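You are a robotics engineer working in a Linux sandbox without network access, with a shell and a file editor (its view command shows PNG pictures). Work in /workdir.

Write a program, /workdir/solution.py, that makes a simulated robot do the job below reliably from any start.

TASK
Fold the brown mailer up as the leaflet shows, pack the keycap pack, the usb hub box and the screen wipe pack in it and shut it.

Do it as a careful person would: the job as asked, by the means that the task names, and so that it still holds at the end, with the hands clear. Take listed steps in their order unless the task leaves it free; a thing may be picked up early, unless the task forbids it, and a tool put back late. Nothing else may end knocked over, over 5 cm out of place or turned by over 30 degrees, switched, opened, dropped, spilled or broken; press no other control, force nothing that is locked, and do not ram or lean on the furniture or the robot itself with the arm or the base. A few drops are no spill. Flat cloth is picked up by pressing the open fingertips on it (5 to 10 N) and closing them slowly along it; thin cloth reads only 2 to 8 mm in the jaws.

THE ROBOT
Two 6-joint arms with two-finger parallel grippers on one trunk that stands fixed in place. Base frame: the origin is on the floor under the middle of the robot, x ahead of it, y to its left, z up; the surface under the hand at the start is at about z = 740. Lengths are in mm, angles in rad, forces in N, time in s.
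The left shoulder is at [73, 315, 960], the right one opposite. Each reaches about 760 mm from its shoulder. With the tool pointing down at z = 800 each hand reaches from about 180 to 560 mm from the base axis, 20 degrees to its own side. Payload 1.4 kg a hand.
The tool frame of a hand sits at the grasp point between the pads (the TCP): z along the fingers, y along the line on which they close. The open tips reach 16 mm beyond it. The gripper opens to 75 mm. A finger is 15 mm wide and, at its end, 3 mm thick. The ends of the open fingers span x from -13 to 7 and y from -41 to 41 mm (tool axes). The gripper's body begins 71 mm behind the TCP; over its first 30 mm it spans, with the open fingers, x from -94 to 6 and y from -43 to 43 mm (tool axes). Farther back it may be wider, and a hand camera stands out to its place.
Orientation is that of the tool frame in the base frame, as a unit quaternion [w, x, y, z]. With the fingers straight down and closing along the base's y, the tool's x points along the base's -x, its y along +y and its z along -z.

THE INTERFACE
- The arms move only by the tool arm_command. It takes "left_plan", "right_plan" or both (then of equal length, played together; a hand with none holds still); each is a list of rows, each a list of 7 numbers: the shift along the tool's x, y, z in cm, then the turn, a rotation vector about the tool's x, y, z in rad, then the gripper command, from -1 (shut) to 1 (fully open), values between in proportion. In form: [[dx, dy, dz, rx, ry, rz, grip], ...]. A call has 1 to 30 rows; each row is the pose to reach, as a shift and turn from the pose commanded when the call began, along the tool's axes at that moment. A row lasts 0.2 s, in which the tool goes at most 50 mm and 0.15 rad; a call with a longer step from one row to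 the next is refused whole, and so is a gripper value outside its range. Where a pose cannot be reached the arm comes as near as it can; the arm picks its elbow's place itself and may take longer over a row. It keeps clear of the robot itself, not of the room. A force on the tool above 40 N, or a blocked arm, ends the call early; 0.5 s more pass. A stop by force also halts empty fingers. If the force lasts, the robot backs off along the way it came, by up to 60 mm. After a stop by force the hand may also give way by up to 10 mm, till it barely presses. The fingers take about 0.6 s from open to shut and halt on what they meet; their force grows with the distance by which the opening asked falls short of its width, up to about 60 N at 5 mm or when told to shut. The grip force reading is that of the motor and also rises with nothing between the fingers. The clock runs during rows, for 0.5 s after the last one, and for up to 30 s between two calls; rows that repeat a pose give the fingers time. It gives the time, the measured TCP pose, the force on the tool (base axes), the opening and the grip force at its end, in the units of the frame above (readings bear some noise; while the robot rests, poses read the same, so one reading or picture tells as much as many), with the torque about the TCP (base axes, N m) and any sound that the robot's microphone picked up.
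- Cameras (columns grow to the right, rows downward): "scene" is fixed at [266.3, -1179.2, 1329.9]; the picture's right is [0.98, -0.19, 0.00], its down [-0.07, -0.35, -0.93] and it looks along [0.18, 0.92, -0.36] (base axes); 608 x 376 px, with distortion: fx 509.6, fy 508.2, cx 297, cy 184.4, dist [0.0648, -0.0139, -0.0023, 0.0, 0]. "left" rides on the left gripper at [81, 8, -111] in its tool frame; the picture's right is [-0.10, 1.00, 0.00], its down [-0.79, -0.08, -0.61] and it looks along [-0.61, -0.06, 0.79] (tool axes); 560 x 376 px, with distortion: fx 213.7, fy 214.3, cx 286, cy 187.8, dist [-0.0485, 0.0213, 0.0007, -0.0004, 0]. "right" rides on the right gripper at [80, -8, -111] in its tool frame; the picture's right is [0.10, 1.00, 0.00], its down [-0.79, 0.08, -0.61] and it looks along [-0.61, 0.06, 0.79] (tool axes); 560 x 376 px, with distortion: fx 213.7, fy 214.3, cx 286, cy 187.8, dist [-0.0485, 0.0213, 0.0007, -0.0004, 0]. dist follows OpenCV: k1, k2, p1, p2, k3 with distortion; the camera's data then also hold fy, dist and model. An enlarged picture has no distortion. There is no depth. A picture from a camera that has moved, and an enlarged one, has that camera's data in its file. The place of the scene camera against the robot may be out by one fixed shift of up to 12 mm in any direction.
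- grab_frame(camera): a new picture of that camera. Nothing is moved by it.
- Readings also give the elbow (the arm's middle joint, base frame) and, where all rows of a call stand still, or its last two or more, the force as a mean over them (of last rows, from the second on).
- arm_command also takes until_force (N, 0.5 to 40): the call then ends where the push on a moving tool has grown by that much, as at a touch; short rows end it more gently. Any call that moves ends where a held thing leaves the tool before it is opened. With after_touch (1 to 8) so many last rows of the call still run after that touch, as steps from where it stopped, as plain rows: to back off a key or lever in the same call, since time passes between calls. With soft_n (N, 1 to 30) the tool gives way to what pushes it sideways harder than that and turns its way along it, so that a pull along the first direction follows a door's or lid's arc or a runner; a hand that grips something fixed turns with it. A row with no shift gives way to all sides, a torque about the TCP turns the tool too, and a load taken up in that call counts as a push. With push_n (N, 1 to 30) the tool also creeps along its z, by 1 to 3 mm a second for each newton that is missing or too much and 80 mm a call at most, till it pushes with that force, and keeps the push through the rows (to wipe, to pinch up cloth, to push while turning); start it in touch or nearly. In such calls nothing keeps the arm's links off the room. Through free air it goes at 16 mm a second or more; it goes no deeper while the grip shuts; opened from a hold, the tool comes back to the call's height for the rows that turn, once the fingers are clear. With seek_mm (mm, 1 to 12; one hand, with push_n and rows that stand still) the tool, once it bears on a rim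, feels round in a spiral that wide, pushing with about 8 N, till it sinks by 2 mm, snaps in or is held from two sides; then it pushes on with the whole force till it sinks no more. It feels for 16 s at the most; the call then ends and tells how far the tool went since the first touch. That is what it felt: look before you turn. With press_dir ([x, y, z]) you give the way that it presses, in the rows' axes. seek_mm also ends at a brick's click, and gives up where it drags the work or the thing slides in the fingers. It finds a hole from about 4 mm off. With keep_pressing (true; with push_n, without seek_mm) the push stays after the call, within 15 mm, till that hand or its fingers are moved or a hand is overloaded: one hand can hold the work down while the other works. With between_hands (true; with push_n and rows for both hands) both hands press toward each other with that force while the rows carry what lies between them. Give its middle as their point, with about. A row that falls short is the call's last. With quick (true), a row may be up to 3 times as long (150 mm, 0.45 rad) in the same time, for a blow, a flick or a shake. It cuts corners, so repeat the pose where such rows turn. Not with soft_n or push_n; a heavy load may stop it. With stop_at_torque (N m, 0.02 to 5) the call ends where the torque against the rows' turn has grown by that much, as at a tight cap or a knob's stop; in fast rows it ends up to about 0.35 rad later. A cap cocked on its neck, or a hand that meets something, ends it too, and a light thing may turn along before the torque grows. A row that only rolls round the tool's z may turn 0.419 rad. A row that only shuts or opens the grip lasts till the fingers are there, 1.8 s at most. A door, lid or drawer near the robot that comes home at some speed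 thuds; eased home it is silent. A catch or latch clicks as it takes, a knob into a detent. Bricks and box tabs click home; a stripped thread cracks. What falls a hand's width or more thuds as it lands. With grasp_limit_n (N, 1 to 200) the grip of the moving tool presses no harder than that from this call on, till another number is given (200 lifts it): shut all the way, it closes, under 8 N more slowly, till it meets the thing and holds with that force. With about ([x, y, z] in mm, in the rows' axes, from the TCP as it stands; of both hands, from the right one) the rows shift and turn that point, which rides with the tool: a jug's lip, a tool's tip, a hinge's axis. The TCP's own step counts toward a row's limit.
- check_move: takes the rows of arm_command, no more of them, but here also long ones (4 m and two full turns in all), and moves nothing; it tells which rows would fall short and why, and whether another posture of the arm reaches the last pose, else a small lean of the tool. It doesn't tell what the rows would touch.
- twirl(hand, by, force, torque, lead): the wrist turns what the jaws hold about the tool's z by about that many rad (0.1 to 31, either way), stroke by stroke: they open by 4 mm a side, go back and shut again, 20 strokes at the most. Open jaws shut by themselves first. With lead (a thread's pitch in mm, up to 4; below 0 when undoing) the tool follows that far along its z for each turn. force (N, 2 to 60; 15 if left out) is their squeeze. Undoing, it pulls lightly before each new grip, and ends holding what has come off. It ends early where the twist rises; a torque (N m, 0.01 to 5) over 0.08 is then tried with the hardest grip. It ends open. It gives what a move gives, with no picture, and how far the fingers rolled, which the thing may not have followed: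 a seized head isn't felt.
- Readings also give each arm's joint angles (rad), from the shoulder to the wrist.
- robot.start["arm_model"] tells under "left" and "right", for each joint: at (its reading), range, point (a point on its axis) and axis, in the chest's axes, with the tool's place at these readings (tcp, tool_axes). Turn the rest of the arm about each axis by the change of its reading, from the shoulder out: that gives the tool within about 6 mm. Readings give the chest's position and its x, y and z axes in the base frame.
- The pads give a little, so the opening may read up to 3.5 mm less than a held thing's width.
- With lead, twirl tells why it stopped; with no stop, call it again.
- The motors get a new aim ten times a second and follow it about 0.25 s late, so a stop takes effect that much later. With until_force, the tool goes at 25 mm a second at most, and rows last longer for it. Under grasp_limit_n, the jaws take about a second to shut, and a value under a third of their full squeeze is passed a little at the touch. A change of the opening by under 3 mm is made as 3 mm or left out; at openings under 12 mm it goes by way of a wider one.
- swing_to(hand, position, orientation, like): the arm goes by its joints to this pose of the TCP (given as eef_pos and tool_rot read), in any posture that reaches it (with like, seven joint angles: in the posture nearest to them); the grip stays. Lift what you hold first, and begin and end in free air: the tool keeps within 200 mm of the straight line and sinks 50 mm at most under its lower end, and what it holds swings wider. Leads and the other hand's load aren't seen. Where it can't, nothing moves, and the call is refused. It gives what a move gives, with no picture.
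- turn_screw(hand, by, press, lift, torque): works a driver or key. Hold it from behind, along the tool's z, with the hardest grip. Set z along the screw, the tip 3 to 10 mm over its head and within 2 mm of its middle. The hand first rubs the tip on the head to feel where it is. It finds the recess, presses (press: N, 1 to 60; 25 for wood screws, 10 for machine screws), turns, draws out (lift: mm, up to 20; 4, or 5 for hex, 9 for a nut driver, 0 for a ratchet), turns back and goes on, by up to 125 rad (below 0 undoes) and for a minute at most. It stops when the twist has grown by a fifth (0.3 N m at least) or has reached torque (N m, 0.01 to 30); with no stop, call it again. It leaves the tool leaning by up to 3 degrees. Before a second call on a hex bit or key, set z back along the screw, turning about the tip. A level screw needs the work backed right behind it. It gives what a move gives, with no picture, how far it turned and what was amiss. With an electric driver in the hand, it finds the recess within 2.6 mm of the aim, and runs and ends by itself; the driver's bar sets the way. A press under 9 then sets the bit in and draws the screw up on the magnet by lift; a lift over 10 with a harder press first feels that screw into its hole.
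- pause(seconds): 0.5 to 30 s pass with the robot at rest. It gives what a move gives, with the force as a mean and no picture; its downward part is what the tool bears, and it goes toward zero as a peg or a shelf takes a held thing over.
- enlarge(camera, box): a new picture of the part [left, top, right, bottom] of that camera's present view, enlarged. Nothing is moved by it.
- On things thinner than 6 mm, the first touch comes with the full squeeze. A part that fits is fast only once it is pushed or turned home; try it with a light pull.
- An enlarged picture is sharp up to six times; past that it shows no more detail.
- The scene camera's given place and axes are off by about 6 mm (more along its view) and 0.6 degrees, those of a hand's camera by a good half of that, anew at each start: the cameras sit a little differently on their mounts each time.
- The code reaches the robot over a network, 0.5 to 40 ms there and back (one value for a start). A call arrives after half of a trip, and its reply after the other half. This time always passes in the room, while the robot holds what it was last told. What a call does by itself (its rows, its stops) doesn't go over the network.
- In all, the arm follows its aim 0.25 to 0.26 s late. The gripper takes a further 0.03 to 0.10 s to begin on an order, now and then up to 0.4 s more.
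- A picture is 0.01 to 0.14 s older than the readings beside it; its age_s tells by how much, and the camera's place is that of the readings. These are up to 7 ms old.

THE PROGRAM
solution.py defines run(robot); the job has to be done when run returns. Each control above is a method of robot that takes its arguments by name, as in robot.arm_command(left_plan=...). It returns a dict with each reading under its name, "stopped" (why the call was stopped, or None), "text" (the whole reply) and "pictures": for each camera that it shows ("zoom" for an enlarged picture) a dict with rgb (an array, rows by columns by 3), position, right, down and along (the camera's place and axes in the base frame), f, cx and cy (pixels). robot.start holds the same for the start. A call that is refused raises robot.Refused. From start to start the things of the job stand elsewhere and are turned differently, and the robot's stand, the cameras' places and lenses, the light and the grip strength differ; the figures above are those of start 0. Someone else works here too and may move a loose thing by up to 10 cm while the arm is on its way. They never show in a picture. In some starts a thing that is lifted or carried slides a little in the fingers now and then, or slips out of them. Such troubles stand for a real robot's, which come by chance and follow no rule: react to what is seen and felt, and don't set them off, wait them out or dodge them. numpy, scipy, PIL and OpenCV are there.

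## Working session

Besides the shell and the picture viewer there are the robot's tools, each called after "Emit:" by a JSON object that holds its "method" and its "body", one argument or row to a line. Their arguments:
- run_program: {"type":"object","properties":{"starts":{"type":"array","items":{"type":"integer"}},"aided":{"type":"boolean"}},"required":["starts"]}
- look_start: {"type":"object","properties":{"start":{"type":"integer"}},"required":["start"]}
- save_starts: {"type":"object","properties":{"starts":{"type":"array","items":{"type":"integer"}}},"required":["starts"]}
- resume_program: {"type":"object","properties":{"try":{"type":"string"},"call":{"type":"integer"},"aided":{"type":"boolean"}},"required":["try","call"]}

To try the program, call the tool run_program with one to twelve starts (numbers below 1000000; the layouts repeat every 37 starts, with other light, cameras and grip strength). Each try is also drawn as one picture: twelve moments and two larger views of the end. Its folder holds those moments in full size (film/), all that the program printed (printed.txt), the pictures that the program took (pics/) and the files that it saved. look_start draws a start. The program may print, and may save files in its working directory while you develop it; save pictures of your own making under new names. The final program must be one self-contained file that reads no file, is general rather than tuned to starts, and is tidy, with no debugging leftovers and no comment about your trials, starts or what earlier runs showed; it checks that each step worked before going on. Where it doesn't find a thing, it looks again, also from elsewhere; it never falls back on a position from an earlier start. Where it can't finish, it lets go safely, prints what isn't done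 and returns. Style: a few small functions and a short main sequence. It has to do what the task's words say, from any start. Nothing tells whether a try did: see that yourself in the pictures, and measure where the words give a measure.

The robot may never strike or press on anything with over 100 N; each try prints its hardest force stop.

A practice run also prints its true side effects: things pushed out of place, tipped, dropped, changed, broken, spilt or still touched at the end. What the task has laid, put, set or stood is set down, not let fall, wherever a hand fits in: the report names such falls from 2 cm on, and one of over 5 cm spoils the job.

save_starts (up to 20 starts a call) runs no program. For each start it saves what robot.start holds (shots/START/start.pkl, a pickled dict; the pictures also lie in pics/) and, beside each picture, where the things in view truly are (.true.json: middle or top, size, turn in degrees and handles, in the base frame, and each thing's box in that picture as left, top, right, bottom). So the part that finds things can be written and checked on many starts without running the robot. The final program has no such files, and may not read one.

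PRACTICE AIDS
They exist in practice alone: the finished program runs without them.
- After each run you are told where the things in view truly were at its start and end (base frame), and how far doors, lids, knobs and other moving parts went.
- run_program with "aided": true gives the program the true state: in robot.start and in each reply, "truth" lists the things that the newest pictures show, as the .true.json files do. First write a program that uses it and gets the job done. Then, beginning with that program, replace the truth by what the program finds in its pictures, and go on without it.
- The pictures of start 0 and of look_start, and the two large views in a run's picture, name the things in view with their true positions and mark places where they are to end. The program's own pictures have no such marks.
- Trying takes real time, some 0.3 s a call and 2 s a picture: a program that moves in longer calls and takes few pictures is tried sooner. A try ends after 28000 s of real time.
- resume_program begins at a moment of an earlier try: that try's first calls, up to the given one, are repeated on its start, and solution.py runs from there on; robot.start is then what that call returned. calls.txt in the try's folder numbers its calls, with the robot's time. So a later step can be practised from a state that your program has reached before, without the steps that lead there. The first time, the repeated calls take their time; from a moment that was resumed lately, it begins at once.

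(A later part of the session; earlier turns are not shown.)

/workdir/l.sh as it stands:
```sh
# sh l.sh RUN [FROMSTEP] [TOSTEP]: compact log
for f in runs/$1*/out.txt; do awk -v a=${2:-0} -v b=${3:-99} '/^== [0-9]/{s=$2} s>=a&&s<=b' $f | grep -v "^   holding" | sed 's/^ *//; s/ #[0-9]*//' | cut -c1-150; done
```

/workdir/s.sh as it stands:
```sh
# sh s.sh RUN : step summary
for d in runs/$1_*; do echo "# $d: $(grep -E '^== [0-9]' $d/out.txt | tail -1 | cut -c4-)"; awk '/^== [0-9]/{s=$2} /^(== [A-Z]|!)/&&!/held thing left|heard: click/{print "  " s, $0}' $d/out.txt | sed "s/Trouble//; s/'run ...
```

Emit:
{"method": "run_program", "body": {
  "starts": [22,28,13,3,20,25],
  "aided": true
}}

```text
start 22: the program ran to its end; ended at 928 s after 477 calls; force stops 4, the hardest at 83 N; side effects: none; picture: runs/079_start22/film.png
truly, at the start (base frame, mm): brown mailer middle [364.0, -45.0, 741.0], turned -126.0 degrees; keycap pack middle [312.0, 177.0, 749.0], turned 174.0 degrees; brown mailer inside top [367.0, -47.0, 743.0], turned -126.0 degrees; usb hub box middle [451.0, 283.0, 749.0], turned -73.0 degrees; screen wipe pack middle [393.0, -349.0, 748.0], turned -38.0 degrees; brown mailer right outer wall middle [290.0, -146.0, 741.0], turned to -0.0 degrees (shut 90.0, open 0.0); brown mailer left front ear middle [362.0, 99.0, 741.0], turned to -0.0 degrees (shut 90.0, open 0.0); brown mailer right wall top middle [269.0, -174.0, 741.0], turned to 0.0 degrees (shut 90.0, open 0.0); brown mailer right front ear middle [226.0, -86.0, 741.0], turned to -0.0 degrees (shut 90.0, open 0.0); brown mailer right back ear middle [366.0, -189.0, 741.0], turned to 0.0 degrees (shut 90.0, open 0.0); brown mailer front wall middle [293.0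, 7.0, 741.0], turned to 0.0 degrees (shut 90.0, open 0.0); brown mailer right inner wall middle [249.0, -201.0, 741.0], turned to 0.0 degrees (shut 90.0, open 0.0); brown mailer back wall middle [435.0, -97.0, 741.0], turned to -0.0 degrees (shut 90.0, open 0.0); brown mailer left wall top middle [458.0, 84.0, 741.0], turned to 0.0 degrees (shut 90.0, open 0.0); brown mailer left inner wall middle [479.0, 112.0, 741.0], turned to 0.0 degrees (shut 90.0, open 0.0); brown mailer left outer wall middle [438.0, 56.0, 741.0], turned to -0.0 degrees (shut 90.0, open 0.0)
truly, at the end (base frame, mm): brown mailer middle [375.0, -15.0, 741.0], turned -91.0 degrees; keycap pack middle [301.0, 305.0, 749.0], turned 125.0 degrees; brown mailer inside top [379.0, -15.0, 743.0], turned -91.0 degrees; usb hub box middle [481.0, 305.0, 749.0], turned -8.0 degrees; screen wipe pack middle [388.0, -376.0, 748.0], turned -2.0 degrees; brown mailer left lid wing middle [428.0, 89.0, 859.0], turned to -0.6 degrees (shut 90.0, open 0.0); brown mailer right lid wing middle [422.0, -121.0, 859.0], turned to 1.0 degrees (shut 90.0, open 0.0); brown mailer left wall top middle [377.0, 76.0, 804.0], turned to 93.8 degrees (shut 90.0, open 0.0); brown mailer tuck flap middle [415.0, -16.0, 941.0], turned to -0.0 degrees (shut 90.0, open 0.0); brown mailer right wall top middle [373.0, -105.0, 805.0], turned to 89.2 degrees (shut 90.0, open 0.0); brown mailer lid middle [425.0, -16.0, 859.0], turned to 7.4 degrees (shut 90.0, open 0.0); brown mailer left front ear middle [346.0, 76.0, 771.0], turned to 89.5 degrees (shut 90.0, open 0.0); brown mailer left outer wall middle [377.0, 79.0, 773.0], turned to 89.6 degrees (shut 90.0, open 0.0); brown mailer left inner wall middle [377.0, 72.0, 773.0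], turned to 85.5 degrees (shut 90.0, open 0.0); brown mailer right outer wall middle [373.0, -108.0, 773.0], turned to 89.6 degrees (shut 90.0, open 0.0); brown mailer right inner wall middle [373.0, -101.0, 774.0], turned to 90.1 degrees (shut 90.0, open 0.0)
truly, parts that move: brown mailer right outer wall turns from 90 (shut) to 0 (open) degrees: -0 at the start, -0.1 to 90.4 on the way, 89.6 at the end; brown mailer left front ear turns from 90 (shut) to 0 (open) degrees: -0 at the start, -11.1 to 143.4 on the way, 89.5 at the end; brown mailer right wall top turns from 90 (shut) to 0 (open) degrees: 0 at the start, -0.3 to 98.4 on the way, 89.2 at the end; brown mailer right front ear turns from 90 (shut) to 0 (open) degrees: -0 at the start, -11.1 to 144.9 on the way, 89.5 at the end; brown mailer right back ear turns from 90 (shut) to 0 (open) degrees: 0 at the start, -17.1 to 146.7 on the way, 89.5 at the end; brown mailer front wall turns from 90 (shut) to 0 (open) degrees: 0 at the start, 0 to 140.3 on the way, 91.1 at the end; brown mailer right inner wall turns from 90 (shut) to 0 (open) degrees: 0 at the start, 0 to 108.4 on the way, 90.1 at the end; brown mailer back wall turns from 90 (shut) to 0 (open) degrees: -0 at the start, -0 to 91.4 on the way, 89.6 at the end

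start 28: the program ran to its end; ended at 1074 s after 579 calls; force stops 0; side effects: none; picture: runs/079_start28/film.png
truly, at the start (base frame, mm): brown mailer middle [452.0, 23.0, 741.0], turned -83.0 degrees; keycap pack middle [581.0, 314.0, 749.0], turned 97.0 degrees; brown mailer inside top [456.0, 24.0, 743.0], turned -83.0 degrees; usb hub box middle [397.0, 313.0, 749.0], turned -120.0 degrees; screen wipe pack middle [483.0, -351.0, 748.0], turned 161.0 degrees; brown mailer left front ear middle [352.0, 126.0, 741.0], turned to -0.0 degrees (shut 90.0, open 0.0); brown mailer left inner wall middle [428.0, 216.0, 741.0], turned to 0.0 degrees (shut 90.0, open 0.0); brown mailer left wall top middle [432.0, 182.0, 741.0], turned to 0.0 degrees (shut 90.0, open 0.0); brown mailer left outer wall middle [436.0, 147.0, 741.0], turned to -0.0 degrees (shut 90.0, open 0.0); brown mailer front wall middle [365.0, 12.0, 741.0], turned to 0.0 degrees (shut 90.0, open 0.0); brown mailer left back ear middle [524.0, 148.0, 741.0], turned to 0.0 degrees (shut 90.0, open 0.0); brown mailer right front ear middle [380.0, -102.0, 741.0], turned to -0.0 degrees (shut 90.0, open 0.0); brown mailer right outer wall middle [467.0, -101.0, 741.0], turned to -0.0 degrees (shut 90.0, open 0.0); brown mailer back wall middle [539.0, 34.0, 741.0], turned to -0.0 degrees (shut 90.0, open 0.0); brown mailer right wall top middle [471.0, -136.0, 741.0], turned to 0.0 degrees (shut 90.0, open 0.0); brown mailer left lid wing middle [612.0, 149.0, 741.0], turned to 0.0 degrees (shut 90.0, open 0.0)
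truly, at the end (base frame, mm): brown mailer middle [402.0, -10.0, 741.0], turned -88.0 degrees; brown mailer left wall top middle [400.0, 80.0, 805.0], turned to 88.8 degrees (shut 90.0, open 0.0); brown mailer right wall top middle [405.0, -100.0, 805.0], turned to 89.3 degrees (shut 90.0, open 0.0); brown mailer right outer wall middle [405.0, -104.0, 773.0], turned to 89.6 degrees (shut 90.0, open 0.0); brown mailer left outer wall middle [400.0, 83.0, 773.0], turned to 89.6 degrees (shut 90.0, open 0.0); brown mailer left inner wall middle [400.0, 76.0, 774.0], turned to 90.6 degrees (shut 90.0, open 0.0); brown mailer right inner wall middle [405.0, -97.0, 774.0], turned to 90.0 degrees (shut 90.0, open 0.0); brown mailer lid middle [403.0, -10.0, 802.0], turned to 91.5 degrees (shut 90.0, open 0.0); brown mailer front wall middle [346.0, -12.0, 773.0], turned to 89.4 degrees (shut 90.0, open 0.0)
truly, parts that move: brown mailer left front ear turns from 90 (shut) to 0 (open) degrees: -0 at the start, -13.1 to 146.7 on the way, 89.5 at the end; brown mailer left inner wall turns from 90 (shut) to 0 (open) degrees: 0 at the start, 0 to 104.9 on the way, 90.6 at the end; brown mailer left wall top turns from 90 (shut) to 0 (open) degrees: 0 at the start, 0 to 98.2 on the way, 88.8 at the end; brown mailer left outer wall turns from 90 (shut) to 0 (open) degrees: -0 at the start, -0 to 90.4 on the way, 89.6 at the end; brown mailer front wall turns from 90 (shut) to 0 (open) degrees: 0 at the start, 0 to 141.2 on the way, 89.4 at the end; brown mailer left back ear turns from 90 (shut) to 0 (open) degrees: 0 at the start, -16.2 to 146.8 on the way, 89.5 at the end; brown mailer right front ear turns from 90 (shut) to 0 (open) degrees: -0 at the start, -13.1 to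 141 on the way, 89.5 at the end; brown mailer right outer wall turns from 90 (shut) to 0 (open) degrees: -0 at the start, -0.1 to 90.4 on the way, 89.6 at the end

start 13: the program ran to its end; ended at 907 s after 455 calls; force stops 1, the hardest at 40 N; side effects: none; picture: runs/079_start13/film.png
truly, at the start (base frame, mm): brown mailer middle [252.0, 142.0, 741.0], turned -108.0 degrees; keycap pack middle [276.0, 456.0, 749.0], turned 101.0 degrees; brown mailer inside top [256.0, 141.0, 743.0], turned -108.0 degrees; usb hub box middle [453.0, 468.0, 749.0], turned 100.0 degrees; screen wipe pack middle [282.0, -236.0, 748.0], turned -68.0 degrees; brown mailer right back ear middle [298.0, 6.0, 741.0], turned to 0.0 degrees (shut 90.0, open 0.0); brown mailer right outer wall middle [212.0, 24.0, 741.0], turned to -0.0 degrees (shut 90.0, open 0.0); brown mailer right wall top middle [201.0, -10.0, 741.0], turned to 0.0 degrees (shut 90.0, open 0.0); brown mailer back wall middle [336.0, 114.0, 741.0], turned to -0.0 degrees (shut 90.0, open 0.0); brown mailer right inner wall middle [191.0, -42.0, 741.0], turned to 0.0 degrees (shut 90.0, open 0.0); brown mailer right lid wing middle [384.0, -13.0, 741.0], turned to 0.0 degrees (shut 90.0, open 0.0); brown mailer right front ear middle [133.0, 60.0, 741.0], turned to -0.0 degrees (shut 90.0, open 0.0); brown mailer lid middle [417.0, 87.0, 741.0], turned to -0.0 degrees (shut 90.0, open 0.0); brown mailer front wall middle [169.0, 170.0, 741.0], turned to 0.0 degrees (shut 90.0, open 0.0); brown mailer left inner wall middle [313.0, 326.0, 741.0], turned to 0.0 degrees (shut 90.0, open 0.0); brown mailer left wall top middle [302.0, 294.0, 741.0], turned to 0.0 degrees (shut 90.0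, open 0.0)
truly, at the end (base frame, mm): brown mailer middle [376.0, 5.0, 741.0], turned -95.0 degrees; keycap pack middle [276.0, 456.0, 749.0], turned 101.0 degrees; brown mailer inside top [380.0, 5.0, 743.0], turned -95.0 degrees; usb hub box middle [453.0, 468.0, 749.0], turned 100.0 degrees; screen wipe pack middle [349.0, -359.0, 748.0], turned -6.0 degrees; brown mailer left lid wing middle [431.0, 106.0, 859.0], turned to -0.1 degrees (shut 90.0, open 0.0); brown mailer right lid wing middle [412.0, -104.0, 859.0], turned to 0.9 degrees (shut 90.0, open 0.0); brown mailer tuck flap middle [409.0, 2.0, 940.0], turned to 0.5 degrees (shut 90.0, open 0.0); brown mailer right wall top middle [368.0, -85.0, 805.0], turned to 89.9 degrees (shut 90.0, open 0.0); brown mailer lid middle [422.0, 1.0, 859.0], turned to 7.7 degrees (shut 90.0, open 0.0); brown mailer left front ear middle [340.0, 121.0, 771.0], turned to 23.5 degrees (shut 90.0, open 0.0); brown mailer right outer wall middle [367.0, -88.0, 773.0], turned to 89.6 degrees (shut 90.0, open 0.0); brown mailer right inner wall middle [368.0, -81.0, 774.0], turned to 89.4 degrees (shut 90.0, open 0.0); brown mailer left back ear middle [414.0, 93.0, 771.0], turned to 86.8 degrees (shut 90.0, open 0.0); brown mailer right back ear middle [398.0, -88.0, 771.0], turned to 89.5 degrees (shut 90.0, open 0.0); brown mailer front wall middle [320.0, 10.0, 773.0], turned to 91.2 degrees (shut 90.0, open 0.0)
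truly, parts that move: brown mailer right back ear turns from 90 (shut) to 0 (open) degrees: 0 at the start, -14.6 to 143.7 on the way, 89.5 at the end; brown mailer right outer wall turns from 90 (shut) to 0 (open) degrees: -0 at the start, -0 to 89.9 on the way, 89.6 at the end; brown mailer right wall top turns from 90 (shut) to 0 (open) degrees: 0 at the start, -0.3 to 95.9 on the way, 89.9 at the end; brown mailer back wall turns from 90 (shut) to 0 (open) degrees: -0 at the start, -0 to 91.2 on the way, 91.2 at the end; brown mailer right inner wall turns from 90 (shut) to 0 (open) degrees: 0 at the start, 0 to 108.9 on the way, 89.4 at the end; brown mailer right lid wing turns from 90 (shut) to 0 (open) degrees: 0 at the start, 0 to 1 on the way, 0.9 at the end; brown mailer right front ear turns from 90 (shut) to 0 (open) degrees: -0 at the start, -9.7 to 144.9 on the way, 89.5 at the end; brown mailer lid turns from 90 (shut) to 0 (open) degrees: -0 at the start, -0.4 to 23.5 on the way, 7.7 at the end

start 3: the program ran to its end; ended at 1259 s after 671 calls; force stops 0; side effects: none; picture: runs/079_start3/film.png
truly, at the start (base frame, mm): brown mailer middle [285.0, -14.0, 741.0], turned -98.0 degrees; keycap pack middle [581.0, 126.0, 749.0], turned 141.0 degrees; brown mailer inside top [289.0, -15.0, 743.0], turned -98.0 degrees; usb hub box middle [545.0, 299.0, 749.0], turned -90.0 degrees; screen wipe pack middle [439.0, -396.0, 748.0], turned -138.0 degrees; brown mailer left inner wall middle [311.0, 178.0, 741.0], turned to 0.0 degrees (shut 90.0, open 0.0); brown mailer left wall top middle [306.0, 144.0, 741.0], turned to 0.0 degrees (shut 90.0, open 0.0); brown mailer left outer wall middle [302.0, 109.0, 741.0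], turned to -0.0 degrees (shut 90.0, open 0.0); brown mailer left back ear middle [386.0, 88.0, 741.0], turned to 0.0 degrees (shut 90.0, open 0.0); brown mailer right outer wall middle [268.0, -138.0, 741.0], turned to -0.0 degrees (shut 90.0, open 0.0); brown mailer right wall top middle [264.0, -173.0, 741.0], turned to 0.0 degrees (shut 90.0, open 0.0); brown mailer right inner wall middle [259.0, -207.0, 741.0], turned to 0.0 degrees (shut 90.0, open 0.0); brown mailer right back ear middle [355.0, -140.0, 741.0], turned to 0.0 degrees (shut 90.0, open 0.0); brown mailer left front ear middle [214.0, 111.0, 741.0], turned to -0.0 degrees (shut 90.0, open 0.0); brown mailer left lid wing middle [472.0, 66.0, 741.0], turned to 0.0 degrees (shut 90.0, open 0.0); brown mailer right front ear middle [184.0, -117.0, 741.0], turned to -0.0 degrees (shut 90.0, open 0.0)
truly, at the end (base frame, mm): brown mailer middle [445.0, -40.0, 741.0], turned -125.0 degrees; keycap pack middle [483.0, 5.0, 752.0], turned 146.0 degrees; usb hub box middle [459.0, -31.0, 752.0], turned -35.0 degrees; screen wipe pack middle [428.0, -69.0, 751.0], turned 147.0 degrees; brown mailer right wall top middle [393.0, -114.0, 804.0], turned to 90.8 degrees (shut 90.0, open 0.0); brown mailer right lid wing middle [396.0, -104.0, 806.0], turned to 93.9 degrees (shut 90.0, open 0.0); brown mailer right outer wall middle [391.0, -116.0, 773.0], turned to 89.6 degrees (shut 90.0, open 0.0); brown mailer tuck flap middle [406.0, -12.0, 822.0], turned to 102.9 degrees (shut 90.0, open 0.0); brown mailer lid middle [451.0, -44.0, 827.0], turned to 66.3 degrees (shut 90.0, open 0.0); brown mailer left lid wing middle [490.0, 28.0, 806.0], turned to 91.8 degrees (shut 90.0, open 0.0); brown mailer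 left wall top middle [497.0, 34.0, 805.0], turned to 89.9 degrees (shut 90.0, open 0.0); brown mailer front wall middle [399.0, -7.0, 773.0], turned to 89.7 degrees (shut 90.0, open 0.0); brown mailer left outer wall middle [499.0, 37.0, 773.0], turned to 89.6 degrees (shut 90.0, open 0.0); brown mailer left inner wall middle [495.0, 31.0, 774.0], turned to 89.4 degrees (shut 90.0, open 0.0); brown mailer back wall middle [491.0, -73.0, 773.0], turned to 89.3 degrees (shut 90.0, open 0.0)
truly, parts that move: brown mailer left inner wall turns from 90 (shut) to 0 (open) degrees: 0 at the start, 0 to 103.7 on the way, 89.4 at the end; brown mailer left wall top turns from 90 (shut) to 0 (open) degrees: 0 at the start, 0 to 98.3 on the way, 89.9 at the end; brown mailer left outer wall turns from 90 (shut) to 0 (open) degrees: -0 at the start, -0 to 90.1 on the way, 89.6 at the end; brown mailer left back ear turns from 90 (shut) to 0 (open) degrees: 0 at the start, -25.6 to 154.9 on the way, 89.5 at the end; brown mailer right outer wall turns from 90 (shut) to 0 (open) degrees: -0 at the start, -0.1 to 90.4 on the way, 89.6 at the end; brown mailer right wall top turns from 90 (shut) to 0 (open) degrees: 0 at the start, -0.3 to 98.9 on the way, 90.8 at the end; brown mailer right inner wall turns from 90 (shut) to 0 (open) degrees: 0 at the start, 0 to 108.8 on the way, 88.6 at the end; brown mailer right back ear turns from 90 (shut) to 0 (open) degrees: 0 at the start, -25.6 to 146.3 on the way, 89.5 at the end

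start 20: the program ran to its end; ended at 744 s after 381 calls; force stops 1, the hardest at 46 N; side effects: parcel right side is still touched; parcel right inner is still touched; picture: runs/079_start20/film.png
truly, at the start (base frame, mm): brown mailer middle [407.0, 30.0, 741.0], turned -112.0 degrees; keycap pack middle [674.0, 283.0, 749.0], turned 84.0 degrees; brown mailer inside top [411.0, 28.0, 743.0], turned -112.0 degrees; usb hub box middle [539.0, 389.0, 749.0], turned 108.0 degrees; screen wipe pack middle [472.0, -356.0, 748.0], turned 135.0 degrees; brown mailer right front ear middle [284.0, -45.0, 741.0], turned to -0.0 degrees (shut 90.0, open 0.0); brown mailer right outer wall middle [361.0, -86.0, 741.0], turned to -0.0 degrees (shut 90.0, open 0.0); brown mailer right wall top middle [348.0, -119.0, 741.0], turned to 0.0 degrees (shut 90.0, open 0.0); brown mailer right inner wall middle [335.0, -151.0, 741.0], turned to 0.0 degrees (shut 90.0, open 0.0); brown mailer front wall middle [326.0, 62.0, 741.0], turned to 0.0 degrees (shut 90.0, open 0.0); brown mailer left front ear middle [369.0, 168.0, 741.0], turned to -0.0 degrees (shut 90.0, open 0.0); brown mailer right back ear middle [445.0, -109.0, 741.0], turned to 0.0 degrees (shut 90.0, open 0.0); brown mailer left outer wall middle [454.0, 146.0, 741.0], turned to -0.0 degrees (shut 90.0, open 0.0); brown mailer back wall middle [489.0, -3.0, 741.0], turned to -0.0 degrees (shut 90.0, open 0.0); brown mailer left wall top middle [467.0, 178.0, 741.0], turned to 0.0 degrees (shut 90.0, open 0.0); brown mailer left inner wall middle [479.0, 210.0, 741.0], turned to 0.0 degrees (shut 90.0, open 0.0)
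truly, at the end (base frame, mm): brown mailer middle [229.0, -140.0, 918.0], turned -18.0 degrees; keycap pack middle [410.0, 356.0, 749.0], turned 177.0 degrees; usb hub box middle [539.0, 389.0, 749.0], turned 108.0 degrees; screen wipe pack middle [472.0, -356.0, 748.0], turned 135.0 degrees; brown mailer right outer wall middle [321.0, -158.0, 947.0], turned to 90.4 degrees (shut 90.0, open 0.0); brown mailer right front ear middle [309.0, -187.0, 959.0], turned to 89.9 degrees (shut 90.0, open 0.0); brown mailer right wall top middle [322.0, -146.0, 978.0], turned to 60.0 degrees (shut 90.0, open 0.0); brown mailer front wall middle [216.0, -183.0, 967.0], turned to 85.0 degrees (shut 90.0, open 0.0); brown mailer right lid wing middle [360.0, -77.0, 1006.0], turned to 4.4 degrees (shut 90.0, open 0.0); brown mailer back wall middle [250.0, -76.0, 926.0], turned to 82.3 degrees (shut 90.0, open 0.0); brown mailer lid middle [260.0, -44.0, 1005.0], turned to 7.8 degrees (shut 90.0, open 0.0); brown mailer left back ear middle [157.0, -70.0, 937.0], turned to 90.2 degrees (shut 90.0, open 0.0); brown mailer left front ear middle [134.0, -132.0, 960.0], turned to 82.3 degrees (shut 90.0, open 0.0); brown mailer tuck flap middle [269.0, -17.0, 1083.0], turned to -0.0 degrees (shut 90.0, open 0.0); brown mailer left outer wall middle [110.0, -103.0, 918.0], turned to -0.3 degrees (shut 90.0, open 0.0); brown mailer left lid wing middle [160.0, -11.0, 1006.0], turned to -0.9 degrees (shut 90.0, open 0.0)
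truly, parts that move: brown mailer right front ear turns from 90 (shut) to 0 (open) degrees: -0 at the start, -14.2 to 143.2 on the way, 89.9 at the end; brown mailer right outer wall turns from 90 (shut) to 0 (open) degrees: -0 at the start, -0.1 to 90.4 on the way, 90.4 at the end; brown mailer right wall top turns from 90 (shut) to 0 (open) degrees: 0 at the start, -0.4 to 68.8 on the way, 60 at the end; brown mailer right inner wall turns from 90 (shut) to 0 (open) degrees: 0 at the start, 0 to 120.3 on the way, 119.6 at the end; brown mailer front wall turns from 90 (shut) to 0 (open) degrees: 0 at the start, 0 to 141.8 on the way, 85 at the end; brown mailer left front ear turns from 90 (shut) to 0 (open) degrees: -0 at the start, -14.2 to 139.8 on the way, 82.3 at the end; brown mailer right back ear turns from 90 (shut) to 0 (open) degrees: 0 at the start, -27.9 to 145.9 on the way, 89.9 at the end; brown mailer left outer wall turns from 90 (shut) to 0 (open) degrees: -0 at the start, -0.3 to 2.5 on the way, -0.3 at the end

start 25: the program ran to its end; ended at 685 s after 362 calls; force stops 1, the hardest at 40 N; side effects: parcel left front ear is still touched; picture: runs/079_start25/film.png
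truly, at the start (base frame, mm): brown mailer middle [339.0, -49.0, 741.0], turned -118.0 degrees; keycap pack middle [276.0, 275.0, 749.0], turned 6.0 degrees; brown mailer inside top [343.0, -51.0, 743.0], turned -118.0 degrees; usb hub box middle [533.0, 168.0, 749.0], turned -134.0 degrees; screen wipe pack middle [351.0, -462.0, 748.0], turned 9.0 degrees; brown mailer right back ear middle [361.0, -191.0, 741.0], turned to 0.0 degrees (shut 90.0, open 0.0); brown mailer right outer wall middle [280.0, -159.0, 741.0], turned to -0.0 degrees (shut 90.0, open 0.0); brown mailer right wall top middle [264.0, -190.0, 741.0], turned to 0.0 degrees (shut 90.0, open 0.0); brown mailer right inner wall middle [248.0, -220.0, 741.0], turned to 0.0 degrees (shut 90.0, open 0.0); brown mailer right lid wing middle [444.0, -224.0, 741.0], turned to 0.0 degrees (shut 90.0, open 0.0); brown mailer back wall middle [417.0, -91.0, 741.0], turned to -0.0 degrees (shut 90.0, open 0.0); brown mailer lid middle [493.0, -131.0, 741.0], turned to -0.0 degrees (shut 90.0, open 0.0); brown mailer right front ear middle [209.0, -110.0, 741.0], turned to -0.0 degrees (shut 90.0, open 0.0); brown mailer left front ear middle [317.0, 93.0, 741.0], turned to -0.0 degrees (shut 90.0, open 0.0); brown mailer front wall middle [262.0, -8.0, 741.0], turned to 0.0 degrees (shut 90.0, open 0.0); brown mailer left outer wall middle [398.0, 61.0, 741.0], turned to -0.0 degrees (shut 90.0, open 0.0)
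truly, at the end (base frame, mm): brown mailer middle [371.0, 112.0, 813.0], turned -86.0 degrees; keycap pack middle [285.0, 332.0, 749.0], turned -56.0 degrees; brown mailer inside top [375.0, 112.0, 812.0], turned -86.0 degrees; screen wipe pack middle [351.0, -462.0, 748.0], turned 9.0 degrees; brown mailer left front ear middle [322.0, 186.0, 922.0], turned to -9.8 degrees (shut 90.0, open 0.0); brown mailer left outer wall middle [363.0, 226.0, 864.0], turned to 0.0 degrees (shut 90.0, open 0.0); brown mailer front wall middle [334.0, 81.0, 877.0], turned to 52.5 degrees (shut 90.0, open 0.0); brown mailer left wall top middle [361.0, 257.0, 878.0], turned to 0.6 degrees (shut 90.0, open 0.0); brown mailer left inner wall middle [360.0, 288.0, 892.0], turned to 0.4 degrees (shut 90.0, open 0.0); brown mailer left back ear middle [426.0, 200.0, 847.0], turned to 86.2 degrees (shut 90.0, open 0.0); brown mailer right front ear middle [364.0, 0.0, 836.0], turned to 85.1 degrees (shut 90.0, open 0.0); brown mailer back wall middle [441.0, 127.0, 789.0], turned to 64.0 degrees (shut 90.0, open 0.0); brown mailer left lid wing middle [514.0, 213.0, 866.0], turned to 0.4 degrees (shut 90.0, open 0.0); brown mailer right inner wall middle [429.0, -9.0, 818.0], turned to 71.0 degrees (shut 90.0, open 0.0); brown mailer right wall top middle [415.0, -25.0, 794.0], turned to 20.6 degrees (shut 90.0, open 0.0); brown mailer lid middle [520.0, 117.0, 823.0], turned to 5.5 degrees (shut 90.0, open 0.0)
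truly, parts that move: brown mailer right back ear turns from 90 (shut) to 0 (open) degrees: 0 at the start, -14.2 to 144.5 on the way, 89.4 at the end; brown mailer right outer wall turns from 90 (shut) to 0 (open) degrees: -0 at the start, -0.1 to 90.3 on the way, 89.3 at the end; brown mailer right wall top turns from 90 (shut) to 0 (open) degrees: 0 at the start, -0.3 to 94.2 on the way, 20.6 at the end; brown mailer right inner wall turns from 90 (shut) to 0 (open) degrees: 0 at the start, 0 to 100.4 on the way, 71 at the end; brown mailer right lid wing turns from 90 (shut) to 0 (open) degrees: 0 at the start, 0 to 1.5 on the way, 1.5 at the end; brown mailer back wall turns from 90 (shut) to 0 (open) degrees: -0 at the start, -0 to 87.6 on the way, 64 at the end; brown mailer lid turns from 90 (shut) to 0 (open) degrees: -0 at the start, -1.8 to 19.5 on the way, 5.5 at the end; brown mailer right front ear turns from 90 (shut) to 0 (open) degrees: -0 at the start, -6.6 to 143.6 on the way, 85.1 at the end
```

```bash
cd /workdir && sh s.sh 079; grep -h sites runs/079*/out.txt
```

```text
# runs/079_start13: 10 roll the side walls in call 324 t=642
 3   10 RETRY (the side wall did not come off the table) [fold_side:1150, roll_side:1118, raise_side:1104]
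 1   10 ! STOPPED 449 stopped in row 2 (left hand): the force on the tool passed its limit at 40 N (the readings are from after the 
 1   10 RETRY (stopped in row 2 (left hand): the force on the tool passed its limit at 40 N (the readings are from after the stop); the commanded pose is now the measured on
 1   10 FAIL (stopped in row 2 (left hand): the force on the tool passed its limit at 40 N (the readings are from after the stop); the commanded pose is now the measured one
# runs/079_start20: 9 roll the side walls in call 311 t=613
 1   9 ! STOPPED 351 stopped in row 2 (right hand): the force on the tool passed its limit at 46 N (the readings are from after the
 1   9 RETRY (stopped in row 2 (right hand): the force on the tool passed its limit at 46 N (the readings are from after the stop); the commanded pose is now the measured on
 1   9 ! 355 right hand out of reach, : row 9 (row 9: the arm would meet the robots body; short by 8.0 mm and 0.0 rad)
 3   9 RETRY (the mailer does not look as expected) [look:718, fit_mailer:555]
 1   9 FAIL (the mailer does not look as expected) [look:718, fit_mailer:555]
# runs/079_start22: 10 roll the side walls in call 360 t=694
 1   10 ! STOPPED 396 stopped in row 2 (left hand): the force on the tool passed its limit at 42 N (the readings are from after the 
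 1   10 RETRY (stopped in row 2 (left hand): the force on the tool passed its limit at 42 N (the readings are from after the stop); the commanded pose is now the measured on
 1   10 ! STOPPED 421 stopped in row 2 (left hand): the force on the tool passed its limit at 81 N (the readings are from after the 
 1   10 RETRY (stopped in row 2 (left hand): the force on the tool passed its limit at 81 N (the readings are from after the stop); the commanded pose is now the measured on
 1   10 ! STOPPED 446 stopped in row 2 (left hand): the force on the tool passed its limit at 83 N (the readings are from after the 
 1   10 RETRY (stopped in row 2 (left hand): the force on the tool passed its limit at 83 N (the readings are from after the stop); the commanded pose is now the measured on
 1   10 ! STOPPED 471 stopped in row 2 (left hand): the force on the tool passed its limit at 83 N (the readings are from after the 
 1   10 RETRY (stopped in row 2 (left hand): the force on the tool passed its limit at 83 N (the readings are from after the stop); the commanded pose is now the measured on
 1   10 FAIL (stopped in row 2 (left hand): the force on the tool passed its limit at 83 N (the readings are from after the stop); the commanded pose is now the measured one
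# runs/079_start25: 9 roll the side walls in call 297 t=571
 1   9 ! 331 right hand out of reach, : row 5 (row 5: the arm would meet the robots body; short by 10.0 mm and 0.035 rad)
 1   9 RETRY (a move fell short) [fold_side:1152, latch_side:1132]
 1   9 ! 333 right hand out of reach, : row 3 (row 3: the arm would meet the robots body; short by 14.0 mm and 0.017 rad)
 1   9 ! STOPPED 335 stopped in row 2 (left hand): the force on the tool passed its limit at 40 N (the readings are from after the 
 3   9 RETRY (the mailer does not look as expected) [look:718, fit_mailer:555]
 1   9 FAIL (the mailer does not look as expected) [look:718, fit_mailer:555]
# runs/079_start28: 17 shut the lid call 544 t=1012
 1   17 END call 579 t=1074
# runs/079_start3: 17 shut the lid call 518 t=1003
 3   17 RETRY (the lid stands open) [shut:1245]
 1   17 RETRY (the left arm does not reach) [shut:1233, travel:636, travel:272, eased:219]
 1   17 FAIL (the left arm does not reach) [shut:1233, travel:636, travel:272, fine:1390, go:260, eased:219]
 sites [280 130 0] [370 0 0] edge 200.0
 sites [360 35 0] [370 0 0] edge 300.0
 sites [335 0 0] [370 0 0] edge 230.0
 sites [340 0 0] [370 0 0] edge 200.0
 sites [400 27 5] [410 0 0] edge 342.0
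 sites [280 0 0] [370 0 0] edge 200.0
```

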